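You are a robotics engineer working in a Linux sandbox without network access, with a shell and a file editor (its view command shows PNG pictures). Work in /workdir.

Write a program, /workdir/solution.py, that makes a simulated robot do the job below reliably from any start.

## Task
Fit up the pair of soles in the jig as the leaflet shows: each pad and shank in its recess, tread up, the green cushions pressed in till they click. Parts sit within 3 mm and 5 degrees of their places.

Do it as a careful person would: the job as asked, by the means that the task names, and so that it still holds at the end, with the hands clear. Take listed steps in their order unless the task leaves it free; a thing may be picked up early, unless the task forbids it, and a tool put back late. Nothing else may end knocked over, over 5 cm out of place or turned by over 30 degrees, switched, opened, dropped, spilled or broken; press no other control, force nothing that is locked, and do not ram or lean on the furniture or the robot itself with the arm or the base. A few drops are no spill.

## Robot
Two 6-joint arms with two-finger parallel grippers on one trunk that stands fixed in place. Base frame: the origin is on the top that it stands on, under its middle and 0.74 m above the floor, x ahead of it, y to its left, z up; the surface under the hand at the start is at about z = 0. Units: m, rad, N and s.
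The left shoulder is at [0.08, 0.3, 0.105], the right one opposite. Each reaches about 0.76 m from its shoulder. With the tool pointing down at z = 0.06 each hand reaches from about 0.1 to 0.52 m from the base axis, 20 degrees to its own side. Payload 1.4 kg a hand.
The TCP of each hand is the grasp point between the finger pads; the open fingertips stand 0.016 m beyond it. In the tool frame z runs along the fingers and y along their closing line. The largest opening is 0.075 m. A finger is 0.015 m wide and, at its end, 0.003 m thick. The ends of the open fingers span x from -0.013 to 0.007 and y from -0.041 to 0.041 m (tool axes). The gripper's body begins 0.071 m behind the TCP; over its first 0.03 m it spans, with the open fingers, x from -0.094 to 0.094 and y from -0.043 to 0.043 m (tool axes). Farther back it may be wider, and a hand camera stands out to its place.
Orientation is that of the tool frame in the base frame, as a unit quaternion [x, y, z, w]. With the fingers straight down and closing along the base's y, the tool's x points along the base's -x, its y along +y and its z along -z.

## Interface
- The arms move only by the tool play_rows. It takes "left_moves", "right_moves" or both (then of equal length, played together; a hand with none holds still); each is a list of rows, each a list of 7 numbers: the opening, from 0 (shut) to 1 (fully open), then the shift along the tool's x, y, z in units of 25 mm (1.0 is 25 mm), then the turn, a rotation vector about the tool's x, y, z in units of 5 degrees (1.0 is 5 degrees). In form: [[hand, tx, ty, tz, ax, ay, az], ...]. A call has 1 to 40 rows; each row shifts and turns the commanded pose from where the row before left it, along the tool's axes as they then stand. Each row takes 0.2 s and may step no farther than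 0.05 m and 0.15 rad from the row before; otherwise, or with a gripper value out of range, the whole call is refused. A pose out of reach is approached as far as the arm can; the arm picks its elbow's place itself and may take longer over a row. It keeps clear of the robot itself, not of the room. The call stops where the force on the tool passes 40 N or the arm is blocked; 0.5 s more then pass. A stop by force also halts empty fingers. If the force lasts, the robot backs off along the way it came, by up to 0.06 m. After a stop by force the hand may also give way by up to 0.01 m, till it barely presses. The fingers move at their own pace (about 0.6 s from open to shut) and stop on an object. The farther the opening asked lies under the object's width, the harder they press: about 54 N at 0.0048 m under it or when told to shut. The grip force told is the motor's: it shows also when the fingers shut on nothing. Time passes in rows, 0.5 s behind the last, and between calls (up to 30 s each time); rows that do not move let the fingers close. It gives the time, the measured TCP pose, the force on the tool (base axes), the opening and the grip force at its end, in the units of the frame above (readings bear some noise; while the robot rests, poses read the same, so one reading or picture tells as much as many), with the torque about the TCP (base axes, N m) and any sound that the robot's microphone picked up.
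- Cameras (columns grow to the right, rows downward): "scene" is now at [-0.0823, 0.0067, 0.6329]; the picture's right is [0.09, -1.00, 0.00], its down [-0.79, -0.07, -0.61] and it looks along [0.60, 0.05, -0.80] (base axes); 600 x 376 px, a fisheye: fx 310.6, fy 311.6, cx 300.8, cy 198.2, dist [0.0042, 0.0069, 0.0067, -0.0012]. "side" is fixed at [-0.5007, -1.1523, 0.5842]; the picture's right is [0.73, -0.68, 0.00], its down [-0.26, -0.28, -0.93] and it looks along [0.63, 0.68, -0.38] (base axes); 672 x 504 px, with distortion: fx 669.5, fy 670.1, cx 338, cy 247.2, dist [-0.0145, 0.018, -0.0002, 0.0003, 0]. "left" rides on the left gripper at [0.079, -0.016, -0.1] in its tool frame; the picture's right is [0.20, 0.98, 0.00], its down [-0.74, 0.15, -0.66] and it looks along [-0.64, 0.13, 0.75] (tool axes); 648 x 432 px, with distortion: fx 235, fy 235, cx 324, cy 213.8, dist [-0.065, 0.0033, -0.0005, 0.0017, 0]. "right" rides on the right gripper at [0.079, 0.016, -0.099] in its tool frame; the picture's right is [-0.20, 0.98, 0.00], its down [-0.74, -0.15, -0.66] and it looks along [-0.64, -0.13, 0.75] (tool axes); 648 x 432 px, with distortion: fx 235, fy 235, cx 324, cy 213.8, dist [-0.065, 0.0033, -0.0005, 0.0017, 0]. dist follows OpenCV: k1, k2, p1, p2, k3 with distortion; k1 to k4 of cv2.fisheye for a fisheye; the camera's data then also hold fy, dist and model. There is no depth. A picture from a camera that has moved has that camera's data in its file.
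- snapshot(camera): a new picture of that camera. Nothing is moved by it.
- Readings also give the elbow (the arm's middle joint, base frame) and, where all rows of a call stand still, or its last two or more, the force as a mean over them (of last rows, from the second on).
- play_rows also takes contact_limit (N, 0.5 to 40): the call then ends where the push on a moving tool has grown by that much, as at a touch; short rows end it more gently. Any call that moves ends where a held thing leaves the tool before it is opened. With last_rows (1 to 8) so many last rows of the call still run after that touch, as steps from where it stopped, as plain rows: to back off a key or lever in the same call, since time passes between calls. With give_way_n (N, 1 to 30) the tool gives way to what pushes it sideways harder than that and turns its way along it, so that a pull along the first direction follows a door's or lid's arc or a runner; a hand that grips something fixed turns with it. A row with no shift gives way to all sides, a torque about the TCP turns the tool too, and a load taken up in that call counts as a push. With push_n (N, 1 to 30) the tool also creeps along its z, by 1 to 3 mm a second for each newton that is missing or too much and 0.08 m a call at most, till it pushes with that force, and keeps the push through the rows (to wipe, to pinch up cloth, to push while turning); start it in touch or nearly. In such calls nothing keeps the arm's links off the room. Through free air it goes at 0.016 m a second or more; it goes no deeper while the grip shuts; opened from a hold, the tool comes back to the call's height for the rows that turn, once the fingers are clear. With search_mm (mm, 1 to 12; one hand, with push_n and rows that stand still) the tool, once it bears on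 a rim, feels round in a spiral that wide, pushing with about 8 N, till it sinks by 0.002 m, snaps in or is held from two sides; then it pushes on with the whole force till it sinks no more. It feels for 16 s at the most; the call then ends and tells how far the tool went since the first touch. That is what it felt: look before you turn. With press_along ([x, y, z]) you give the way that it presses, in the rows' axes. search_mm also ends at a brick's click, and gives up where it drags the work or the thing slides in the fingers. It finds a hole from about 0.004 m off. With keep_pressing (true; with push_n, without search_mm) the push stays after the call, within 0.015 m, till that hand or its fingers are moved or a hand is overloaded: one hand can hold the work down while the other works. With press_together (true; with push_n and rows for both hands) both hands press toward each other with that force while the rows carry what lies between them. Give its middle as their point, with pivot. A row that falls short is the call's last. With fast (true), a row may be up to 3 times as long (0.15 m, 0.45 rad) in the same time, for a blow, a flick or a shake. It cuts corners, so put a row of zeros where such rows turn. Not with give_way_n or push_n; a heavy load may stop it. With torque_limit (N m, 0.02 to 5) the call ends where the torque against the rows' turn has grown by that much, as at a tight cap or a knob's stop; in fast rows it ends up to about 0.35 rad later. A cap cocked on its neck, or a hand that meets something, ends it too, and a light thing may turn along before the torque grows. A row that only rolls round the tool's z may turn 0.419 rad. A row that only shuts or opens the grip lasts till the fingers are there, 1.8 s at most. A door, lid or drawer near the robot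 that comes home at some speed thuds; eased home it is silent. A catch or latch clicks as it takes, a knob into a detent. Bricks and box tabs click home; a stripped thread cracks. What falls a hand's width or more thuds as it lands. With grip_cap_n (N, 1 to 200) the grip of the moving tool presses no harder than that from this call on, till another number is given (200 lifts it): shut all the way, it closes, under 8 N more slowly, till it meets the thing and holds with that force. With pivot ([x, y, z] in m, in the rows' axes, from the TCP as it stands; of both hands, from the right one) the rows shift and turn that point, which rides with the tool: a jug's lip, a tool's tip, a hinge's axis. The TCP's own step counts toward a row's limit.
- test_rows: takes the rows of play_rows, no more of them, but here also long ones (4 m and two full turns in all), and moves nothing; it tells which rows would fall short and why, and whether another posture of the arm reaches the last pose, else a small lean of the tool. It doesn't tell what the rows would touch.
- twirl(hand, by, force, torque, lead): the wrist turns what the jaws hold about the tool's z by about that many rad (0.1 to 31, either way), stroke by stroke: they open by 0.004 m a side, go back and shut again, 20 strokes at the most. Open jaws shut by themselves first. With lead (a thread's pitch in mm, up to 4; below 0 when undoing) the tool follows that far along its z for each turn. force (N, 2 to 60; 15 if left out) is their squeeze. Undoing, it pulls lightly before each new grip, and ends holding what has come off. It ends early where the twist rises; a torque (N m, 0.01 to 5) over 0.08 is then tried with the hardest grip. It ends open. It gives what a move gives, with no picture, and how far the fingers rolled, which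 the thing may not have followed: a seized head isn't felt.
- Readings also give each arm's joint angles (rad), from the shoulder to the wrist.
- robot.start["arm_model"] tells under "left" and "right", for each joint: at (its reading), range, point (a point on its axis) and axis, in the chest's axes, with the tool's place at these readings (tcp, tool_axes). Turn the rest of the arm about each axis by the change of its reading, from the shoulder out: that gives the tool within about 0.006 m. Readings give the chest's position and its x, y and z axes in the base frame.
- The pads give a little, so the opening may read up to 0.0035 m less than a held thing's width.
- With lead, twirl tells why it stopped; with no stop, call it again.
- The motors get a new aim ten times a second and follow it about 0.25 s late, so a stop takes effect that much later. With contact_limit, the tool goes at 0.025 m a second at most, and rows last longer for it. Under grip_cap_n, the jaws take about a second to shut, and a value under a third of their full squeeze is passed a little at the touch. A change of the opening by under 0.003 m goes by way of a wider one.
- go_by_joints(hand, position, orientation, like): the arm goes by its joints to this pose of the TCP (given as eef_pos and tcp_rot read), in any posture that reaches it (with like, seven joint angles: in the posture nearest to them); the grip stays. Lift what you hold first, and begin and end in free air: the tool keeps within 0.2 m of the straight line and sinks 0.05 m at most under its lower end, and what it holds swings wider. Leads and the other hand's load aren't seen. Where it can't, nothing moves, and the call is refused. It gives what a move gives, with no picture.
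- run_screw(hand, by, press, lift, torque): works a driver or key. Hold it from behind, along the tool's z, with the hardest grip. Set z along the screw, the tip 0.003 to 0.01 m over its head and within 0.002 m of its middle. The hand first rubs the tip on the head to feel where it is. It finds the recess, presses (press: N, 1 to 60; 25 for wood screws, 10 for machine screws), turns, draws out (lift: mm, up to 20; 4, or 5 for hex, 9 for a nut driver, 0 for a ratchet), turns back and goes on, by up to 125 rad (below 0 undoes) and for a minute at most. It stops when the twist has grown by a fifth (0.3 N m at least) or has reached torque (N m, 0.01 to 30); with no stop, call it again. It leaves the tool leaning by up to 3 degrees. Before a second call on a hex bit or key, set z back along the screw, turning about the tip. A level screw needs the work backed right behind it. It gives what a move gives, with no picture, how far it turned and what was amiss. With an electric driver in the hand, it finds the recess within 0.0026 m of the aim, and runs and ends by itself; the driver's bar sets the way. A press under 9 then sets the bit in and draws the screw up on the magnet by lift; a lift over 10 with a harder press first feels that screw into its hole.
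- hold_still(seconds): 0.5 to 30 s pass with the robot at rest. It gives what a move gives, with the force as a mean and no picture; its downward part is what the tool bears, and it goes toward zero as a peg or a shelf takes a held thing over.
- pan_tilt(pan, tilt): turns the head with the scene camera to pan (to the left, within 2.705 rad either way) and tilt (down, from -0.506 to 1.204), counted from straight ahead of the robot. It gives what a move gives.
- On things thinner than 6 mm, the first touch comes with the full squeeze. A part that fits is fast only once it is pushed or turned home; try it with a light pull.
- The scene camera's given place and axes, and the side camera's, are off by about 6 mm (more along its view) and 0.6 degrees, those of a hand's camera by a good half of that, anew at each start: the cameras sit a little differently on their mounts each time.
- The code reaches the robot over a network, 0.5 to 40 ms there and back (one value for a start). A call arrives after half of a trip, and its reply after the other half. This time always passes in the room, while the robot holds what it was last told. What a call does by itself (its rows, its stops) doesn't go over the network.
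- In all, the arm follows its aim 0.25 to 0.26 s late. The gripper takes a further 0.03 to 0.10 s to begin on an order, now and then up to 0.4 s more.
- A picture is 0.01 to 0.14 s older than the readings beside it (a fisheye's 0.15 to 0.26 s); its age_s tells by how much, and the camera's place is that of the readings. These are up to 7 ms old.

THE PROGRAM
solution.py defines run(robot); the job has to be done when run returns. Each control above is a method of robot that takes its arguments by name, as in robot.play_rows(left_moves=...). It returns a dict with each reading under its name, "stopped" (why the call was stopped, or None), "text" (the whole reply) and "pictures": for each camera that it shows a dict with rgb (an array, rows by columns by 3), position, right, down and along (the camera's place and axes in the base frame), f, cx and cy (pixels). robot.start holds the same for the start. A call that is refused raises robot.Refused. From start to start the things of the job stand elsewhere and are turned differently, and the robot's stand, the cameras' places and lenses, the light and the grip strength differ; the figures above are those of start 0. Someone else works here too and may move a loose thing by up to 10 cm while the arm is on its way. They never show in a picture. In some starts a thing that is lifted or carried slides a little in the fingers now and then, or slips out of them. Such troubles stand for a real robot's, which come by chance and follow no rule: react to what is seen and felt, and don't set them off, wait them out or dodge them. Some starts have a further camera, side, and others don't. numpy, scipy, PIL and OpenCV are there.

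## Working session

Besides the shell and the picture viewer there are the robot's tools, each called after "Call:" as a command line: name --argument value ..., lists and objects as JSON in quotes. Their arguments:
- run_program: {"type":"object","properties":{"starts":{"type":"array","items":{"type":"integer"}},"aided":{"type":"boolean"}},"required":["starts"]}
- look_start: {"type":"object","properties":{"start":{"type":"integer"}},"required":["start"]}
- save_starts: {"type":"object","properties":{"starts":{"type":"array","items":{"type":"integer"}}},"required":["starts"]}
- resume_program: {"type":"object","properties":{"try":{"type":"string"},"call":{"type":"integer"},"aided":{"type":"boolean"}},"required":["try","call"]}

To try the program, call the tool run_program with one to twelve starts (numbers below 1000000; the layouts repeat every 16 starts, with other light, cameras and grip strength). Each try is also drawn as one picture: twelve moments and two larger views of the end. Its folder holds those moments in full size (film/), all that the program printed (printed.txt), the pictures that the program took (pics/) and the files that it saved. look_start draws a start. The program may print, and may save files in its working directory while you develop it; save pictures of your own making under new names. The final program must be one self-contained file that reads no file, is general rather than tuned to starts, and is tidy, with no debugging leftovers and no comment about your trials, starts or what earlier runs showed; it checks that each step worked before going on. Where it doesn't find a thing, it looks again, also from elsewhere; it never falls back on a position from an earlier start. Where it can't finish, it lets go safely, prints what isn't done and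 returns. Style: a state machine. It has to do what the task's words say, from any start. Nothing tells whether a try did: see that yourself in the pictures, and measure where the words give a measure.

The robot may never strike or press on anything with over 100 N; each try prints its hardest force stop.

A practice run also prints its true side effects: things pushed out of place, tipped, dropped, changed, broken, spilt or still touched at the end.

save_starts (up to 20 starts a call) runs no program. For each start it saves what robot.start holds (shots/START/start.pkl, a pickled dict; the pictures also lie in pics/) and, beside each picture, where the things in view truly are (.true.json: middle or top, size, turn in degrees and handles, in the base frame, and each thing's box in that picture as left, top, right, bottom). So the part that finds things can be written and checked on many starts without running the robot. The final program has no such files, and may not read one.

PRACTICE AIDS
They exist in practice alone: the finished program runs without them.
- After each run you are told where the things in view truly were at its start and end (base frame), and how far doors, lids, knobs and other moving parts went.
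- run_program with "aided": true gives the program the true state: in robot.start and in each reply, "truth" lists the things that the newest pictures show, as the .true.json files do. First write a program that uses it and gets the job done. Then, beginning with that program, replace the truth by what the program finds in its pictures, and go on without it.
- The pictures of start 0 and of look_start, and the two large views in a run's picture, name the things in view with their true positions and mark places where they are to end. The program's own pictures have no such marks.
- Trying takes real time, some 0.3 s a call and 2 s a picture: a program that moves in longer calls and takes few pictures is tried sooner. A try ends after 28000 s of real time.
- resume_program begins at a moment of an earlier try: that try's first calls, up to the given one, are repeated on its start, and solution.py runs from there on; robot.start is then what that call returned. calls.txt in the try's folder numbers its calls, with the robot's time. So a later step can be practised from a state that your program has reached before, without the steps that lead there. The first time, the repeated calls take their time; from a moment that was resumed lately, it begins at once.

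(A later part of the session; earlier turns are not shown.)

```bash
cd /workdir; sed -n 291,540p src/p3_arm.py
```

```text
            raise Setback(f"the {self.hand} arm would come too near to the robot")

    def aims_along(self, path):
        aims, last, direction = [], self.q, self.side
        for q in path:
            direction = np.where(np.abs(q - last) > 0.0005, np.sign(q - last), direction)
            aims.append(self.reading_for(q, direction) + self.drag(q, direction))
            last = q
        return aims

    def pushing(self, T, force):
        """The joint angles to aim at for the tool to stay at a pose while it pushes with a force."""
        q = self.reach(T)
        J = jacobian(lambda d: apply(self.tool_at(q + d), TIP * UP), 6)[1]
        return q + J.T @ force / JOINT_STIFFNESS

    def follow(self, path):
        """Runs along a path of true joint angles, slowing toward its end."""
        before = path[-2] if len(path) > 1 else self.q
        if np.abs(path[-1] - before).max() > 0.03:
            path = path[:-1] + [before + (path[-1] - before) * k for k in (0.6, 0.9, 1.0)]
        return self.play(self.aims_along(path))

    def rise(self, height=TRAVEL_HEIGHT):
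        """Lifts the hand; where the robot's body is in the way, it goes back to where its last journey ended."""
        path = self.leg(self.q, self.lifted(self.q, height), 0.0)
        self.follow(path if self.can_follow(path) else self.leg(self.q, self.goal, 0.0))

    def travel(self, goal, height=TRAVEL_HEIGHT):
        if self.lowest(self.q) < height - 0.015:
            self.rise(height)
        self.goal = goal
        path = self.route(goal, height)
        if path is None:
            raise Setback(f"no free path for the {self.hand} arm")
        self.follow(path)
        if not self.in_step:
            self.get_in_step()

    def line(self, T, pace=0.015):
        """True joint angles along the straight way to a pose."""
        start = self.tool
        way = gap(start, T)
        count = int(max(norm(way[:3]) / pace, norm(way[3:]) / 0.08)) + 1
        path = [self.solve(start @ step(way * k / count)) for k in range(1, count)]
        return [q for q in path if q is not None] + [self.reach(T)]

    def glide(self, T, pace=0.015):
        return self.follow(self.line(T, pace))

    def withdraw(self, height):
        """Draws the tool back by a height: partly along the fingers where the joints allow that, else upward."""
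        T = hover(self.tool, height)
        if self.solve(T) is None:
            return self.follow(self.leg(self.q, self.lifted(self.q, self.lowest(self.q) + height), 0.0))
        return self.glide(T)

    def settle(self, T, across=0.001, height=0.0007, turn=0.006, tries=6):
        """Brings the tool to a pose by short corrections; tells whether it came within the tolerances."""
        scale = np.array([across, across, height, 0.012, 0.012, turn])
        extra = np.zeros((2, 6))
        for attempt in range(tries + 1):
            q, axes = self.q, np.kron(np.eye(2), T[:3, :3]) / scale[:, None]
            miss, J = jacobian(lambda d: axes @ gap(T, self.tool_at(q + d)), 6)
            log("   settle", (miss * scale * 1e3).round(1))  #DEV
            if np.abs(miss).max() < 1 or attempt == tries:
                return bool(np.abs(miss).max() < 1)
            change = self.fewest_joints(miss, J)
            way = np.sign(change)
            slack = way * np.where(way > 0, extra[0], extra[1])
            moving = self.reading_for(q + change, way) + self.drag(q, way) + slack
            resting = self.u + np.clip(self.aim - self.u, self.drag(q, -0.6), self.drag(q, 0.6))
            self.play([np.where(way != 0, moving, resting)])
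            short = (q + change - self.q) * way
            extra += [way > 0, way < 0] * np.clip(np.where(short > 0.8 * np.abs(change), short + 0.001, short), -0.004, 0.004)

    @staticmethod
    def fewest_joints(miss, J):
        """The joint changes that best remove an error, given that each joint that moves also errs a little."""
        def outcome(chosen):
            change = np.zeros(6)
            change[chosen] = -np.linalg.lstsq(J[:, chosen], miss, rcond=None)[0]
            return np.sum((miss + J @ change) ** 2) + 0.0012 ** 2 * np.sum(J[:, chosen] ** 2), change
        choices = [list(c) for n in range(1, 7) for c in itertools.combinations(range(6), n)]
        return min(map(outcome, choices), key=lambda pair: pair[0])[1]

    def grip(self, width):
        return self.play([self.aim], float(np.clip(width / FULL_OPENING, 0, 1)))

    def rest(self, yaw=REST_YAW):
        """Folds the arm and turns it to its own side."""
        self.travel(np.array([yaw * SIDE[self.hand], 0.0, 1.65, 1.3, 0, 0]), 0.1)

    def park(self):
        """Turns the arm to the back, where it hides the least of the table from the head."""
        self.rest(2.3)
        self.travel(np.array([2.3 * SIDE[self.hand], 0.45, 1.25, 1.35, 0, 0]), 0.1)


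# ------------------------------------------------------------------------------------------------- calibration

class Calibration:
    """A Kalman filter over both arms' models and the jig's place, fed with the hand cameras' views of the jig."""

    def __init__(self, arms, room):
        self.arms, self.room = arms, room
        self.slots = {hand: np.r_[30 * k:30 * k + 30, 60:63] for k, hand in enumerate(arms)}
        self.state = np.r_[MODEL_USUAL, MODEL_USUAL, room.jig[:2, 3], heading(room.jig)]
        self.covariance = np.diag(np.r_[MODEL_SPREAD, MODEL_SPREAD, 0.02, 0.02, 0.04] ** 2)
        self.random = np.random.default_rng(0)
        for arm in arms.values():
            self.update(arm, lambda x, arm=arm: (arm.tool_at(arm.joints(HOME, 0, x), x)
                                                 - forward(arm.hand, HOME))[:3, 3], np.eye(3) * 0.004 ** 2)

    def update(self, arm, miss, noise):
        """Takes in a measurement: `miss` of the arm's part of the state is zero but for noise."""
        slot, state = self.slots[arm.hand], self.state
        for _ in range(3):
            value, J = jacobian(lambda d: miss(state[slot] + d), 33)
            H = np.zeros((len(value), 63))
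            H[:, slot] = J
            spread = H @ self.covariance @ H.T + noise
            surprise = value + H @ (self.state - state)
            gain = self.covariance @ H.T @ np.linalg.inv(spread)
            state = self.state - gain @ surprise
        log("   surprise %.1f" % (surprise @ np.linalg.solve(spread, surprise)))  #DEV
        if surprise @ np.linalg.solve(spread, surprise) > 80:
            return False
        self.state, self.covariance = state, self.covariance - gain @ spread @ gain.T
        for hand, each in self.arms.items():
            each.model = state[self.slots[hand]][:30]
        self.room.jig = flat(state[60], state[61], 0, state[62])
        return True

    @staticmethod
    def jig_in_camera(arm, u, side, x):
        return inv(arm.camera_on(arm.tool_at(arm.joints(u, side, x), x), x)) @ flat(x[30], x[31], 0, x[32])

    def sensitivity(self, arm, u, side):
        x = self.state[self.slots[arm.hand]]
        M = self.jig_in_camera(arm, u, side, x)
        return jacobian(lambda d: gap(M, self.jig_in_camera(arm, u, side, x + d)), 33)[1]

    def doubt(self, arm):
        slot = self.slots[arm.hand]
        return self.covariance[np.ix_(slot, slot)]

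    def search(self, view, spread):
        """The jig's pose in a view, among random poses around the expected one, drawn ever closer to the best."""
        rim, inward = (a[::3] for a in pocket_edges())
        border = Outline(box(JIG_HALF), 0.015)
        pale, dark = rim - 0.005 * inward, rim + 0.007 * inward
        inside, outside = (at_height(border.grown(d), JIG_TOP) for d in (-0.007, 0.012))
        shade = cv2.GaussianBlur(view.bright, (0, 0), 1.5)
        plate = cv2.GaussianBlur(sharpened(view.likeness(DARK)), (0, 0), 2.5)

        def contrast(field, Ms, high, low, scale):
            a, b = (view.pixels(X @ Ms[:, :3, :3].transpose(0, 2, 1) + Ms[:, None, :3, 3]) for X in (high, low))
            steps = np.clip((sample(field, a) - sample(field, b)) / scale, -1, 1)
            return np.mean(steps * (view.shows(a) & view.shows(b)), 1)

        M, mean = inv(view.place) @ self.room.jig, np.zeros(6)
        for count in (1500, 600, 400, 400, 400):
            draws = self.random.multivariate_normal(mean, spread, count, check_valid="ignore")
            Ms = np.array([M @ step(d) for d in draws])
            score = contrast(shade, Ms, pale, dark, 0.2) + 0.5 * contrast(plate, Ms, inside, outside, 2.0)
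            best = draws[np.argsort(score)[-20:]]
            mean, spread = best.mean(0), np.cov(best.T) + 0.1 * spread
        return view.place @ M @ step(mean)

    def observe(self, arm):
        """Takes a picture of the jig and learns from it; tells whether that worked."""
        view, u, side = arm.look(8), arm.u, arm.side
        J = self.sensitivity(arm, u, side)
        jitter = JOINT_NOISE ** 2 * J[:, OFFSET] @ J[:, OFFSET].T
        spread = J @ self.doubt(arm) @ J.T + jitter
        guess = self.search(view, 2 * spread) if np.trace(spread[:3, :3]) > 0.002 ** 2 else self.room.jig
        fit = Fit(view, view.rgb[..., 0], guess, pocket_edges(), (7, 5, 3, 2, 2), IN_SPACE, 4)
        log("   jig fit", round(fit.support, 2), round(fit.seen, 2), (gap(self.room.jig, fit.pose) * 1e3).round(1))  #DEV
        if fit.support < 0.6 or fit.seen < 0.2:
            return False
        M = inv(view.place) @ fit.pose
        noise = np.linalg.inv(fit.information + np.eye(6)) + jitter + np.diag([2e-4] * 3 + [7e-4] * 3) ** 2
        return self.update(arm, lambda x: gap(M, self.jig_in_camera(arm, u, side, x)), noise)

    def viewpoints(self, arm, count=120):
        """Random postures from which the hand camera sees most of the jig's pockets."""
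        rim, found = pocket_edges()[0][::8], []
        for _ in range(40000):
            draw = self.random.uniform
            place = BASE[arm.hand] * [1, 1, 0] + rz(draw(-1.5, 1.5)) @ [draw(0.15, 0.58), 0, draw(0.07, 0.2)]
            if norm(place - self.room.jig[:3, 3]) > 0.42:
                continue
            T = pose(rotmat([*self.random.normal(0, 0.35, 2), 0]) @ rz(draw(-np.pi, np.pi)) @ DOWN, place)
            x, y, z = apply(inv(arm.camera_on(T)) @ self.room.jig, rim).T
            in_sight = (np.abs(x) < 1.3 * z) & (y > -0.85 * z) & (y < np.where(np.abs(x) < 0.6 * z, 0.0, 0.5) * z)
            q = arm.solve(T) if in_sight.mean() > 0.6 else None
            if q is not None and arm.clearance(q) > 0.04 and arm.lowest(q) > 0.06:
                found.append(q)
                if len(found) == count:
                    break
        return found

    def interest(self, arm):
        """Weights on the state whose product with its covariance is the mean square error of work on the table."""
        x, rows = self.state[self.slots[arm.hand]], []
        for yaw, (shoulder, elbow), roll in itertools.product((-0.7, 0.3), ((0.3, 2.3), (1.0, 1.1)), (-1.5, 0, 1.5)):
            u = np.array([yaw * SIDE[arm.hand], shoulder, elbow, np.pi - shoulder - elbow, 0, roll])
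            T = arm.tool_at(arm.joints(u, 0, x), x)
            J = jacobian(lambda d: gap(T, arm.tool_at(arm.joints(u, 0, x + d), x + d)), 33)[1]
            rows.append(J[2:5] * [[1], [0.1], [0.1]])
        rows.append(np.eye(33)[12:14])
        rows = np.vstack(rows)
        return rows.T @ rows / 12

    def calibrate(self, arm, views=12):
        """Visits the viewpoints that tell most, until the arm is known well enough."""
        postures, interest = self.viewpoints(arm), self.interest(arm)
        Js = [self.sensitivity(arm, q, 0) for q in postures]
        learnt = 0
        for _ in range(2 * views):
            doubt = self.doubt(arm)
            log("  doubt %.2f mm" % (1e3 * np.sqrt(np.trace(interest @ doubt))))  #DEV
            if learnt >= views or not postures:
                break
            height = 0.06 if learnt > 1 else 0.1

            def worth(k):
                J = Js[k]
                noise = JOINT_NOISE ** 2 * J[:, OFFSET] @ J[:, OFFSET].T + np.diag([4e-4] * 3 + [2e-3] * 3) ** 2
                gain = np.trace(interest @ doubt @ J.T @ np.linalg.solve(J @ doubt @ J.T + noise, J @ doubt))
                return gain * (arm.lowest(postures[k]) > height) / (3 + np.abs(postures[k] - arm.q).max())

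            best = max(range(len(postures)), key=worth)
            Js.pop(best)
            path = arm.route(postures.pop(best), height + 0.01)
            if path is not None:
                arm.follow(path)
                learnt += self.observe(arm)
        return learnt >= views // 2
```

```bash
cd /workdir; cat src/p4_plan.py
```

```text
# ---------------------------------------------------------------------------------------------------- planning

GRIP_HEIGHT, PUSH_HEIGHT, LONGEST_PUSH, EASY = 0.0043, 0.003, 0.07, 1.8
GRASP_TILTS = np.radians([0, -10, 10, -20, 20, -30, 30, -36, -42])


class Thing:
    """An item on the table or the jig. Its shape is None until a close look has told how it lies.

    It is missing from when a close look failed to make it out until it is spotted again; till then it is only an obstacle.
    """

    def __init__(self, kind, T, shape=None, missing=False):
        self.kind, self.pose, self.shape, self.missing = kind, T, shape, missing
        self.moves = self.pushes = self.presses = self.setbacks = self.misses = 0
        self.support, self.clicked = 0.0, False

    @property
    def xy(self):
        return self.pose[:2, 3]

    @property
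    def top(self):
        return self.pose[:3, 3] + SHAPES[self.kind, 1].height * UP

    @property
    def on_table(self):
        return self.pose[2, 3] < 0.006

    def footprint(self):
        if self.shape is None:
            angles = np.arange(16) * np.pi / 8
            return self.xy + (SHAPES[self.kind, 1].radius + 0.005) * np.column_stack([np.cos(angles), np.sin(angles)])
        return apply(self.pose, at_height(self.shape.outline.points, 0))[:, :2]


class Relief:
    """A map of how high things stand on the table."""

    def __init__(self, room, arms, things):
        self.room, self.low, self.spacing = room, np.array([-0.2, -1.1]), 0.002
        self.heights = np.zeros((550, 1100), np.float32)
        areas = [(apply(room.jig, at_height(box(JIG_HALF), 0))[:, :2], JIG_TOP)]
        areas += [(apply(arm.foot(), BASE[arm.hand])[:2] + box(BASE_PLATE_HALF), 0.02) for arm in arms.values()]
        areas += [(thing.footprint(), thing.top[2]) for thing in things]
        for points, height in sorted(areas, key=lambda area: area[1]):
            cv2.fillPoly(self.heights, [np.int32(16 * (points - self.low)[:, ::-1] / self.spacing)], height, shift=4)
        self.padded = cv2.dilate(self.heights, np.ones((3, 3)))
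        self.distances = cv2.distanceTransform(np.uint8(self.heights == 0), cv2.DIST_L2, 5) * self.spacing

    def cells(self, X):
        index = np.int32((X[..., :2] - self.low) / self.spacing + 0.5)
        return np.clip(index[..., 0], 0, 549), np.clip(index[..., 1], 0, 1099)

    def headroom(self, X):
        return np.min(X[:, 2] - self.padded[self.cells(X)])

    def space(self, X):
        """How far points are from anything else on the table and from its ends."""
        sideways = TABLE_HALF - np.abs(X[:, 1] - self.room.jig[1, 3])
        return min(self.distances[self.cells(X)].min(), self.room.clearance(X), sideways.min(), X[:, 0].min())

    def free_places(self, shape, start, goal):
        """Poses on the table with room around an item, those nearest to the way between two points first."""
        rim = at_height(np.vstack([shape.outline.points[::4], 0.5 * shape.outline.points[::8]]), 0)
        spots = Grid((0.14, -0.7), (0.53, 0.71), 0.02).at(0.0).reshape(-1, 3)
        for spot in spots[np.argsort(norm(spots[:, :2] - start) + norm(spots[:, :2] - goal))]:
            if self.space(spot[None]) > 0.04:
                for yaw in np.radians(np.arange(0, 360, 20)):
                    T = flat(*spot, yaw)
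                    if self.space(apply(T, rim)) > 0.018:
                        yield T


def awkwardness(arm, tool, width, relief=None, least_height=0.016):
    """How awkward it is to come down to a tool pose; infinite where it cannot be done."""
    q = arm.solve(tool)
    if q is None or arm.slack(q) < 0.04:
        return np.inf
    body = apply(tool, BODY)
    height = body[:, 2].min()
    if height < least_height or relief is not None and relief.headroom(body) < 0.006:
        return np.inf
    clearance = arm.clearance(q, width)
    if clearance < 0.015 or arm.solve(hover(tool, 0.035)) is None:
        return np.inf
    return (0.02 / arm.slack(q) + 0.1 * abs(q[5]) + max(0.0, 1.0 - q[2]) + max(0.0, 0.04 - clearance) / 0.02
            + max(0.0, 0.035 - height) / 0.03 + arm.aversion(tool))


class Grasp:
    """One way for an arm to hold an item: the tool's pose in the item's frame."""

    def __init__(self, arm, shape, grip, flip, tilt, spare):
        point, angle, self.width = grip
        self.arm, self.shape, self.tilt = arm, shape, tilt
        self.rough = all(grip is not other for other in shape.grips)
        R = rz(angle - np.pi / 2 + flip) @ ry(tilt) @ DOWN
        rim = FINGER_RIM @ R.T
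        height = 0.0125 if shape.kind == "midsole" else GRIP_HEIGHT
        touching = rim[rim[:, 2] - rim[:, 2].min() < shape.height - height]
        middle = (touching.min(0) + touching.max(0)) / 2
        self.tool = pose(R, np.array([*point, height]) - [*middle[:2], rim[:, 2].min()])
        self.opening = min(self.width + spare, FULL_OPENING)
        self.points = np.vstack([finger_points(self.opening - 0.004), finger_points(self.opening + 0.002)])

    def strain(self, T, relief=None):
        """How awkward the grasp is with the item at a pose; infinite where it cannot be done."""
        tool = T @ self.tool
        strain = awkwardness(self.arm, tool, self.opening, relief)
        if np.isfinite(strain) and relief is not None and relief.headroom(apply(tool, self.points)) < 0.0005:
            return np.inf
        return strain + 2 * abs(self.tilt) + self.rough

    def strain_in_place(self, place):
        strain = self.strain(place) + (abs(self.tilt) > 0.4) if abs(self.tilt) < 0.55 and not self.rough else np.inf
        if self.shape.kind == "midsole" or not np.isfinite(strain):
            return strain
        leads = rank_leads(self.arm, self.shape, inv(self.tool), self.width, place)
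        return strain + (0.004 - leads[0][0]) / 0.002 if leads else np.inf


def grasps(arms, thing):
    spare = 0.02 if thing.on_table or thing.kind == "midsole" else 0.01
    return [Grasp(arm, thing.shape, grip, flip, tilt, spare) for tilt in GRASP_TILTS
            for grip in thing.shape.grips + thing.shape.rough_grips for arm in arms.values() for flip in (0, np.pi)]


def rank_leads(arm, shape, held, width, place):
    """Well-spaced bearings along which a held part can go corner first into its recess, best first, with their merits.

    A bearing is the better, the more leeway its corner has, the deeper the fingertips let it dip, and the less
    leverage it has to turn the part in the fingers.
    """
    tool = inv(held)
    tips = apply(tool, finger_points(width))
    options, ranked = [], []
    for lead, leeway in shape.leeways.items():
        stages = [shape.leaning(lead, LEAN, forward, height) for forward, height in
                  ((-BACK_OFF, 0), (-BACK_OFF, 0.017), (0.004, 0))]
        shallow = max(0.0, RECESS_DEPTH - apply(stages[0], tips)[:, 2].min())
        merit = leeway - 1.5 * shallow - 0.06 * abs(apply(held, shape.corner(lead))[0])
        postures = (arm.solve(place @ T @ tool) for T in stages)
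        if merit > 0 and all(q is not None and arm.slack(q) > 0.01 and arm.clearance(q, width) > 0.008 for q in postures):
            options.append((merit, lead))
    for merit, lead in sorted(options, reverse=True):
        if all(abs(wrap(lead - other)) > 0.7 for _, other in ranked):
            ranked.append((merit, lead))
    return ranked


def plan_move(arms, thing, place, relief):
    """A grasp and a pose to take a thing to: its place if one grasp will do, else a free spot on the way."""
    every = grasps(arms, thing)
    at_start = {g: g.strain(thing.pose, relief) for g in every}
    first = sorted((g for g in every if np.isfinite(at_start[g])), key=at_start.get)
    if not first:
        return None, None
    at_place = {g: g.strain_in_place(place) for g in every}
    second = sorted((g for g in every if np.isfinite(at_place[g])), key=at_place.get)
    if not second:
        raise Setback(f"neither arm can put the {thing.shape.name} in its place")
    good = [g for g in second if at_place[g] < at_place[second[0]] + 1 + thing.moves]
    direct = [g for g in good if g in first and g.arm.solve(thing.pose @ g.tool)[2] > 0.9]
    if direct and (thing.on_table or thing.kind == "midsole"):
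        return min(direct, key=lambda g: at_start[g] + at_place[g]), place
    options = []
    for T in relief.free_places(thing.shape, thing.xy, place[:2, 3]):
        onward = min(g.strain(T, relief) + at_place[g] for g in good[:4])
        if np.isfinite(onward):
            grasp = min(first[:8], key=lambda g: g.strain(T, relief) + at_start[g])
            cost = grasp.strain(T, relief) + at_start[grasp] + onward
            if np.isfinite(cost):
                options.append((cost, grasp, T))
        if len(options) == 80:
            break
    return min(options, key=lambda option: option[0])[1:] if options else (None, None)


def fingertips_on(arm, point, tilt, roll=0.0, swivel=0.0):
    """The tool's pose with the shut fingertips on a point, slanting away from the arm's base by a tilt."""
    x, y = point[:2] - BASE[arm.hand][:2]
    R = rz(np.arctan2(y, x) + swivel) @ ry(-tilt) @ DOWN @ rz(roll)
    return pose(R, point - TIP * R[:, 2])


def fingertips_behind(thing, R, ahead, margin):
    """The pose of a tool with shut fingers that is ready to push a thing in a direction."""
    X = finger_points(0.0, 12) @ R.T
    lift = thing.pose[2, 3] + PUSH_HEIGHT - X[:, 2].min()
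    axes = np.column_stack([ahead, np.cross(UP, ahead)])[:2]
    low, rim = X[X[:, 2] + lift < thing.top[2], :2] @ axes, thing.footprint() @ axes
    across = rim[:, 1].mean() - low[:, 1].mean()
    offsets = rim[:, None] - low - [0, across]
    along = offsets[np.abs(offsets[..., 1]) < 0.003, 0].min() - margin
    return pose(R, [*axes @ [along, across], lift])


def plan_push(arms, thing, relief):
    """An arm, its tool's pose behind a thing, and a shift that brings the thing toward where it can be gripped."""
    rim, tips = at_height(thing.footprint(), thing.pose[2, 3]), finger_points(0.0)
    every = [g for g in grasps(arms, thing) if g.tilt > -0.6 and not g.rough]

    def cost(arm, tool):
        strain = awkwardness(arm, tool, 0.0, relief, 0.011)
        free = np.isfinite(strain) and relief.headroom(apply(tool, tips)) > 0.001
        return strain + np.arccos(-tool[2, 2]) if free else np.inf

    def way_to_go(ahead):
        """How far the thing must go in a direction to lie well within the room where it can be gripped."""
        within = False
        for distance in np.arange(0.02, 0.3, 0.02):
            near = distance < LONGEST_PUSH + 0.02
            if near and relief.space(rim + distance * ahead) <= 0:
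                break
            T = flat(*(distance * ahead)) @ thing.pose
            before, within = within, any(g.strain(T, relief if near else None) < EASY for g in every)
            if before and within:
                return distance
        return None

    stances = [(arm, fingertips_on(arm, thing.top, tilt, roll, swivel)) for arm in arms.values()
               for tilt in (0.19, -0.2, -0.45, 0.45, 0.7, 0.8, 0.87, 0.93) for roll in (0, 0.8, -0.8, 1.57, -1.57, 1.8, -1.8)
               for swivel in (0, 0.2, -0.2)]
    stances = [(arm, tool[:3, :3]) for arm, tool in stances if arm.solve(tool) is not None]
    ways = [(way_to_go(ahead), ahead) for ahead in (rz(bearing)[:, 0] for bearing in np.radians(np.arange(0, 360, 15)))]
    options = []
    for distance, ahead in sorted((way for way in ways if way[0]), key=lambda way: way[0]):
        for (arm, R), margin in itertools.product(stances, (0.006, 0.001, -0.003)):
            tool, shift = fingertips_behind(thing, R, ahead, margin), (min(distance, LONGEST_PUSH) + margin) * ahead
            first = cost(arm, tool)
            if np.isfinite(first) and all(np.isfinite(cost(arm, flat(*(k * shift)) @ tool)) for k in (1, 0.67, 0.33)):
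                options.append((first + 15 * distance - 150 * margin, arm, tool, shift))
        if len(options) > 60:
            break
    if not options:
        raise Setback(f"neither arm can get at the {thing.shape.name}")
    return sorted(options, key=lambda option: option[0])[(thing.setbacks + thing.pushes // 4) % len(options)][1:]


def viewpoints(arms, target, distance):
    """Arms and joint angles with which a hand camera has a clear view of a point, best first, each from another side."""
    options, ranked = [], []
    for arm, tilt, roll, aside, farther in itertools.product(arms.values(), (0, 0.25, 0.5, 0.7, -0.25, -0.5),
                                                             (0, 0.8, -0.8, 1.6, -1.6), (0, 0.5, -0.5), (1, 1.25, 1.55)):
        R, ray = fingertips_on(arm, target, tilt, roll)[:3, :3], np.array([aside, -0.38, 1])
        T = pose(R, target - R @ apply(CAMERA_MOUNT[arm.hand], ray * distance * farther / norm(ray)))
        q = arm.solve(T)
        if q is not None and arm.clearance(q, FULL_OPENING) > 0.025 and arm.lowest(q) > max(0.055, target[2] + 0.025):
            eye = arm.camera_on(T)[:3, 3] - target
            cost = 10 * norm(eye) + 2 * norm(eye[:2]) / eye[2] + 0.5 * abs(aside) + 0.3 * np.abs(q - arm.q).max()
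            options.append((cost + 0.1 * abs(roll) + max(0.0, 1.3 - q[2]) + arm.aversion(T), eye, arm, q))
    for _, eye, arm, q in sorted(options, key=lambda option: option[0]):
        if all(norm(eye - other) > 0.4 * distance for other, _, _ in ranked):
            ranked.append((eye, arm, q))
    return [(arm, q) for _, arm, q in ranked]
```

```bash
cd /workdir; sed -n 1,330p src/p5_job.py
```

```text
# ----------------------------------------------------------------------------------------------------- the job

TABLE = Grid((0.01, -0.95), (0.76, 0.85), 0.003)
NEARLY_ON_PLANE = (0.005, 0.005, 0.001, 0.002, 0.002, 0.02)
SOLE_TOP = POCKET_FLOOR + MIDSOLE_HEIGHT
STAGES = (("midsole",), ("shank",), ("cushion",), ("heel pad", "inner pad", "outer pad", "toe pad"))
# Offsets in mm by which open fingers rock a midsole until it drops into its pocket.
ROCKING = [(0, 0), (3.5, 0), (0, 0), (-3.5, 0), (0, 0), (0, 5), (0, 10), (3, 9), (-3, 9), (0, 5), (0, 0), (0, -5),
           (0, -10), (3, -9), (-3, -9), (0, -5), (0, 0), (3.5, 0), (0, 0), (-3.5, 0), (0, 0)]
MOST_SETBACKS, MOST_SURVEYS, MOST_STEPS = 30, 12, 450


class Job:
    """The state machine. Each state is a method that returns the name of the next one."""

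    def __init__(self, robot):
        self.robot, self.room = robot, Room()
        self.arms = {hand: Arm(robot, hand, self.room) for hand in SIDE}
        self.arm = self.arms["left"]
        self.calibrated, self.head_seat = False, None
        self.loose, self.seated, self.inspected = [], {}, False
        self.thing = self.grasp = self.target = self.held = None
        self.setbacks = self.surveys = self.vain_surveys = 0

    def run(self, state="locate"):
        for _ in range(MOST_STEPS):
            if state == "finish":
                break
            checkpoint(self, state)  #DEV
            try:
                state = getattr(self, state)()
            except (Setback, self.robot.Refused) as trouble:
                print(f"{state}: {trouble}")
                log("SETBACK", state, trouble)  #DEV
                self.setbacks += 1
                self.arm.shun(1.2)
                if self.thing is not None:
                    self.thing.setbacks += 1
                state = "recover" if self.setbacks < MOST_SETBACKS else "finish"
        self.finish()

    # What is known.

    def open_seats(self, kinds):
        return [SHAPES[kind, mirror] for kind in kinds for mirror in (1, -1) if (kind, mirror) not in self.seated]

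    def wanted(self):
        """The kinds that are still lacking in the first stage that is not yet done."""
        return next(([seat.kind for seat in self.open_seats(stage)] for stage in STAGES if self.open_seats(stage)), [])

    def candidates(self):
        """The loose things of a wanted kind or else, since black and grey look alike from afar, those that may be."""
        kinds, at_hand = self.wanted(), [thing for thing in self.loose if not thing.missing]
        dark = any(COLOUR.get(kind) in DARK for kind in kinds)
        return ([thing for thing in at_hand if thing.kind in kinds]
                or [thing for thing in at_hand if dark and thing.shape is None and COLOUR[thing.kind] in DARK])

    def place_of(self, shape):
        base = self.room.jig if shape.kind == "midsole" else self.place_of(SHAPES["midsole", shape.mirror])
        return base @ shape.seat

    def everything(self):
        return self.loose + list(self.seated.values())

    def relief(self):
        """The relief of all things but the one in work."""
        return Relief(self.room, self.arms, [thing for thing in self.everything() if thing is not self.thing])

    def lose(self, thing):
        """Notes that a thing was not found where it was thought to lie."""
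        thing.missing, thing.misses = True, thing.misses + 1
        if thing.kind == "midsole" and thing in self.loose:
            self.loose.remove(thing)

    def lying_at(self, xy, yaw):
        """The pose of a part that lies on whatever stands there."""
        soles = [thing for thing in self.seated.values() if thing.kind == "midsole"]
        relief = Relief(self.room, self.arms, soles)
        return flat(*xy, max(0.0, relief.heights[relief.cells(xy)] - 0.002), yaw)

    def holding(self):
        return self.held is not None and self.arm.width > self.grasp.width - 0.012

    # Looking.

    def use(self, arm):
        """Makes an arm the working one, with the other out of its way."""
        for other in self.arms.values():
            if other is not arm and other.q[0] * SIDE[other.hand] < REST_YAW - 0.1:
                other.rest()
        self.arm = arm

    def head_view(self, pan):
        self.robot.pan_tilt(pan=float(pan), tilt=0.98)
        self.robot.hold_still(seconds=0.5)
        view = View(self.robot.snapshot(camera="scene")["pictures"]["scene"])
        if self.head_seat is not None:
            view.place = view.place @ self.head_seat
        keep(None, view)  #DEV
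        return view

    def hide_arms(self, view):
        cube = 0.035 * np.array(list(itertools.product((-1, 1), repeat=3)))
        for arm in self.arms.values():
            foot = apply(arm.foot(), BASE[arm.hand]) * [1, 1, 0]
            joints = np.vstack([foot + 0.035 * UP, apply(arm.foot(), np.array(links(arm.hand, arm.q)[:4]))])
            for a, b in zip(joints, joints[1:]):
                view.hide(np.vstack([a + cube, b + cube]), 2)
            view.hide(arm.points(arm.tool), 4)
            view.hide(foot + at_height(box(BASE_PLATE_HALF), 0.01), 1)

    def hand_view(self, point, distance, skip=0):
        """A hand camera's view of a point, from the best place after so many others."""
        options = viewpoints(self.arms, point, distance)
        if not options:
            raise Setback("no hand camera can get a view of the place")
        arm, q = options[skip % len(options)]
        self.use(arm)
        arm.opening = 1.0
        arm.travel(q)
        return arm.look()

    def take_stock(self, view, grid):
        """Strikes out the things that a view shows to be gone, and lists those that are new in it."""
        self.room.hide_leaflet(view)
        table, (low, high) = view.likeness(["table"]), grid.xy[[0, -1], [0, -1]]
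        for thing in [t for t in self.loose if np.all((low < t.xy) & (t.xy < high))]:
            uv = view.project(at_height(0.6 * thing.xy + 0.4 * thing.footprint(), thing.top[2] - 0.003))
            if view.shows(uv).all() and np.mean(sample(table, uv) > 0) > 0.8:
                log("   gone", thing.kind, thing.xy)  #DEV
                self.loose.remove(thing)
        soles = [thing.xy for thing in self.everything() if thing.kind == "midsole"]
        for score, shape, T in spot_midsoles(view) if len(soles) < 2 else []:
            if score > 0.3 and len(soles) < 2 and all(norm(T[:2, 3] - xy) > 0.06 for xy in soles):
                log("   midsole", round(score, 2), T[:2, 3])  #DEV
                soles.append(T[:2, 3])
                self.loose.append(Thing("midsole", T, shape))
        relief = Relief(self.room, self.arms, [thing for thing in self.loose if thing.kind == "midsole"])
        for kind, xy in spot_parts(view, grid):
            known = [t for t in self.loose if t.kind != "midsole" and norm(xy - t.xy) < (0.045 if t.missing else 0.025)]
            for thing in known:
                if thing.missing:
                    thing.kind, thing.pose, thing.shape, thing.missing = kind, flat(*xy), None, False
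            within_reach = min(norm(xy - base[:2]) for base in BASE.values()) < 0.77
            if not known and within_reach and relief.space(np.array([[*xy, 0]])) > 0.008:
                log("   new", kind, xy)  #DEV
                self.loose.append(Thing(kind, flat(*xy)))

    def search_jig(self, view):
        """Lists the lacking parts that a view shows lying on the jig, by their colours."""
        for thing in self.everything():
            if thing.kind != "midsole" and not thing.missing:
                view.hide(apply(thing.pose, SHAPES[thing.kind, 1].hull() if thing.shape is None else thing.shape.hull()), 4)
        grid = Grid(self.room.jig[:2, 3] - 0.16, self.room.jig[:2, 3] + 0.16, 0.002)
        relief = Relief(self.room, self.arms, [thing for thing in self.seated.values() if thing.kind == "midsole"])
        ground = cv2.erode(relief.heights, np.ones((5, 5)))[relief.cells(grid.xy)]
        for kind in set(self.wanted()) & set(PARTS):
            dark = COLOUR[kind] in DARK
            coloured = view.from_above(view.likeness(DARK if dark else [COLOUR[kind]]), grid.at(SOLE_TOP + 0.005)) > 0
            for patch in patches(coloured & (ground > (JIG_TOP + 0.005 if dark else 0.0)), grid):
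                log("   on the jig", kind, grid.xy[patch > 0].mean(0))  #DEV
                self.loose.append(Thing(kind, self.lying_at(grid.xy[patch > 0].mean(0), 0.0)))

    def refit(self, view, thing, reaches):
        if thing.kind == "midsole":
            return fit_midsole(view, thing.shape.mirror, thing.pose, (12,) + reaches, IN_SPACE)
        field = view.part_field(thing.kind, not thing.on_table and self.held is None)
        return fit_part(view, thing.shape, thing.pose, reaches, ON_PLANE, field)

    def matches(self, view, thing):
        """Shapes and fits of what looks like a thing in a view, the likeliest first."""
        if thing.shape is not None:
            yield thing.shape, self.refit(view, thing, (8, 6, 4, 2, 2))
        others = [t.xy for t in self.loose if t is not thing and (t.kind == "midsole") == (thing.kind == "midsole")]

        def unclaimed(xy, radius):
            return all(norm(xy - other) > min(radius, norm(xy - thing.xy)) for other in others)

        if thing.kind == "midsole":
            self.room.hide_leaflet(view)
            for other in self.seated.values():
                view.hide(apply(other.pose, other.shape.hull()), 2)
            for z in (0.0, JIG_TOP):
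                for score, shape, T in spot_midsoles(view, z):
                    if score > 0.3 and unclaimed(T[:2, 3], 0.06):
                        yield shape, fit_midsole(view, shape.mirror, T, (12, 8, 6, 4, 2, 2), IN_SPACE)
            return
        if not thing.on_table:
            yield identify_part(view, thing.kind, thing.xy, thing.pose[2, 3])
        spots = [xy for kind, xy in spot_parts(view, Grid(thing.xy - 0.16, thing.xy + 0.16, 0.0015))
                 if lookalikes(kind) == lookalikes(thing.kind) and unclaimed(xy, 0.025)]
        for xy in sorted(spots, key=lambda xy: norm(xy - thing.xy))[:3]:
            yield identify_part(view, thing.kind, xy)

    def recognise(self, view, thing):
        """Finds a thing near where it is thought to lie, and notes its shape and pose; tells whether it was there."""
        for shape, fit in self.matches(view, thing):
            log("   match", shape.name, round(fit.support, 2), round(fit.seen, 2), fit.pose[:3, 3], np.degrees(heading(fit.pose)).round(1), (gap(thing.pose, fit.pose) * 1e3).round(1))  #DEV
            unmoved = shape is thing.shape and np.all(np.abs(gap(thing.pose, fit.pose)) < [0.006] * 3 + [0.1] * 3)
            if fit.support > max(0.35, 0.65 - 0.1 * unmoved - 0.12 * thing.misses) and fit.seen > 0.4:
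                if thing.shape is None or shape.kind != thing.kind or shape.kind in HANDED:
                    thing.kind, thing.shape = shape.kind, shape
                thing.pose, thing.support = fit.pose, fit.support
                return True
        return False

    def sight_place(self, view, shape, T, near):
        """Where a view shows an item's place to be, leaving out the item itself at pose T; None if it doesn't show."""
        view.hide(apply(T, shape.hull()), 4)
        for other in self.seated.values():
            if other.kind != "midsole" or shape.kind == "midsole":
                view.hide(apply(other.pose, other.shape.hull()), 3)
        base = near @ inv(shape.seat)
        if shape.kind == "midsole":
            fit = Fit(view, view.rgb[..., 0], base, pocket_edges(), (6, 4, 2, 2), NEARLY_ON_PLANE, 4)
        else:
            empty = [kind for kind in PARTS if (kind, shape.mirror) not in self.seated]
            fit = fit_midsole(view, shape.mirror, base, (7, 4, 2, 2), NEARLY_ON_PLANE, empty)
        log("   place", round(fit.support, 2), round(fit.seen, 2), (gap(near, fit.pose @ shape.seat) * 1e3).round(1))  #DEV
        return fit.pose @ shape.seat if fit.support > 0.55 and fit.seen > 0.12 else None

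    def sits(self, view, thing):
        """Tells whether a view shows an item lying in its place."""
        shape, hidden = thing.shape, view.hidden.copy()
        place = self.sight_place(view, shape, thing.pose, thing.pose)
        view.hidden = hidden
        if shape.kind == "midsole":
            fit = self.refit(view, thing, (8, 5, 3, 2, 2))
            miss = np.abs(gap(thing.pose if place is None else place, fit.pose))
            log("   sits", round(fit.support, 2), round(fit.seen, 2), (miss * 1e3).round(1))  #DEV
            return fit.support > 0.6 and bool(np.all(miss < [0.004, 0.004, 0.003, 0.015, 0.035, 0.03]))
        stray, seen = (np.inf, 0.0) if place is None else misfit(view, shape, place)
        log("   sits", shape.name, round(stray * 1e3, 1), round(seen, 2), tru(thing.kind, thing.xy))  #DEV
        return stray < 0.003 and seen > 0.6

    def confirm(self, thing, view):
        """Checks a placed item in a view and, if in doubt, in two more; lists it as loose again if it is not in place."""
        if self.sits(view, thing) or any(self.sits(self.hand_view(thing.top, look_distance(thing), k), thing) for k in (0, 1)):
            return True
        print(f"the {thing.shape.name} does not sit in its place")
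        del self.seated[thing.kind, thing.shape.mirror]
        thing.pose = raised(thing.pose, 0.002)
        self.loose.append(thing)
        return False

    # Handling.

    def come_above(self, tool, height, onward=None):
        """Brings the tool to hover over a pose where it is to work, and from which it may have to go onward."""
        arm = self.arm
        above = arm.reach(hover(tool, height))
        arm.travel(arm.lifted(above, TRAVEL_HEIGHT))
        arm.rehearse(tool, tool if onward is None else onward)
        arm.follow(arm.leg(arm.q, above, 0.0))

    def carry_to_target(self):
        self.come_above(raised(self.target, 0.02) @ inv(self.held), 0.0, self.target @ inv(self.held))
        if not self.holding():
            raise Setback(f"the {self.thing.kind} is no longer in the fingers")

    def let_go(self, extra):
        arm = self.arm
        arm.load, self.held, arm.opening = np.zeros((0, 3)), None, min(1.0, (arm.width + extra) / FULL_OPENING)
        arm.play([arm.aim])
        arm.withdraw(0.03)

    def rock_in(self):
        """Lowers the held midsole onto its pocket, loosens the grip and rocks it until it drops in."""
        arm = self.arm

        def at(height, x=0.0, y=0.0):
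            return arm.reach(self.target @ flat(x, y, height) @ inv(self.held))

        self.see_held()
        self.aim_again()
        arm.follow([at(JIG_TOP - POCKET_FLOOR + above) for above in (0.008, 0.004, 0.001, -0.002)])
        arm.grip(arm.width + 0.003)
        arm.follow([at(0.003, x / 1000, y / 1000) for x, y in ROCKING for _ in range(2)])

    def lead_in(self, lead):
        """Dips the held part's corner into its recess, pushes that against the wall and lays the part down."""
        arm, shape = self.arm, self.thing.shape
        ahead, corner = self.target[:3, :3] @ rz(lead)[:, 0], shape.corner(lead)

        def tool(tilt, forward, height, twist=0.0):
            return self.target @ shape.leaning(lead, tilt * LEAN, forward, height, twist) @ inv(self.held)

        def pushing(T, push, press):
            return arm.pushing(T, push * ahead - press * UP)

        arm.follow([arm.reach(tool(tilt, -BACK_OFF, 0.017)) for tilt in (0.25, 0.5, 0.75, 0.9, 1, 1)]
                   + [arm.reach(tool(1, -BACK_OFF, height)) for height in (0.015, 0.013, 0.011, 0.009)])
        poised = tool(1, -BACK_OFF, 0.009)
        if norm((apply(arm.tool @ self.held, corner) - apply(poised @ self.held, corner))[:2]) > 0.002:
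            arm.settle(poised, across=0.0015, height=0.0025, turn=0.015, tries=3)
        arm.follow([arm.reach(tool(1, -BACK_OFF, height)) for height in (0.007, 0.005, 0.003, 0.001, 0)]
                   + [pushing(tool(1, -BACK_OFF, 0), 0, press) for press in (0.7, 1.5)])
        landing = 1.5 * RECESS_DEPTH / np.ptp(shape.outline.points @ rz(lead)[:2, 0]) / LEAN
        arm.follow([pushing(tool(1, k * 0.0005 - (1 - k) * BACK_OFF, 0), 2.5 * k, 1.5) for k in (0.25, 0.5, 0.75, 1, 1)]
                   + [pushing(tool(tilt, 0.0005, 0), 2.5, 2) for tilt in np.linspace(1, landing, 7)])
        arm.follow([pushing(tool(landing * (1 - k), 0.0005, 0, WIGGLE * np.sin(6 * np.pi * k)), 2.2, 3)
                    for k in np.linspace(0, 1, 25)[1:]] + 2 * [pushing(tool(0, 0, 0), 0, 3)])

    def fit_in(self):
        """Leads the held part into its recess, and tries again from another side where it does not sink in."""
        arm, shape, clicks = self.arm, self.thing.shape, self.arm.clicks
        leads = [lead for _, lead in rank_leads(arm, shape, self.held, arm.width, self.target)]
        for lead in (3 * leads[:2])[:3]:
            if self.aim_again() is None:
                raise Setback(f"the recess of the {shape.name} was not seen")
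            self.lead_in(lead)
            miss = self.aim_again()
            log("TRIAL", shape.name, round(np.degrees(lead)), None if miss is None else (miss * 1e3).round(1), tru(shape.kind, self.target[:2, 3]))  #DEV
            if not self.holding():
                raise Setback(f"the {shape.name} is no longer in the fingers")
            sunk = miss is not None and miss[2] < 0.0021 and norm(miss[:2]) < (0.0045 if miss[2] < 0.001 else 0.0025)
            if sunk or arm.clicks > clicks:
                return
            arm.glide(raised(self.target, 0.018) @ inv(self.held), 0.005)
        raise Setback(f"the {shape.name} did not go into its recess")

    def aim_again(self):
        """Looks at the held item's place and corrects the target; gives the item's offset from it, or None."""
        T = self.arm.tool @ self.held
        place = self.sight_place(self.arm.look(), self.thing.shape, T, self.target)
        if place is None:
            return None
        self.target = place
        return gap(place, T)
```

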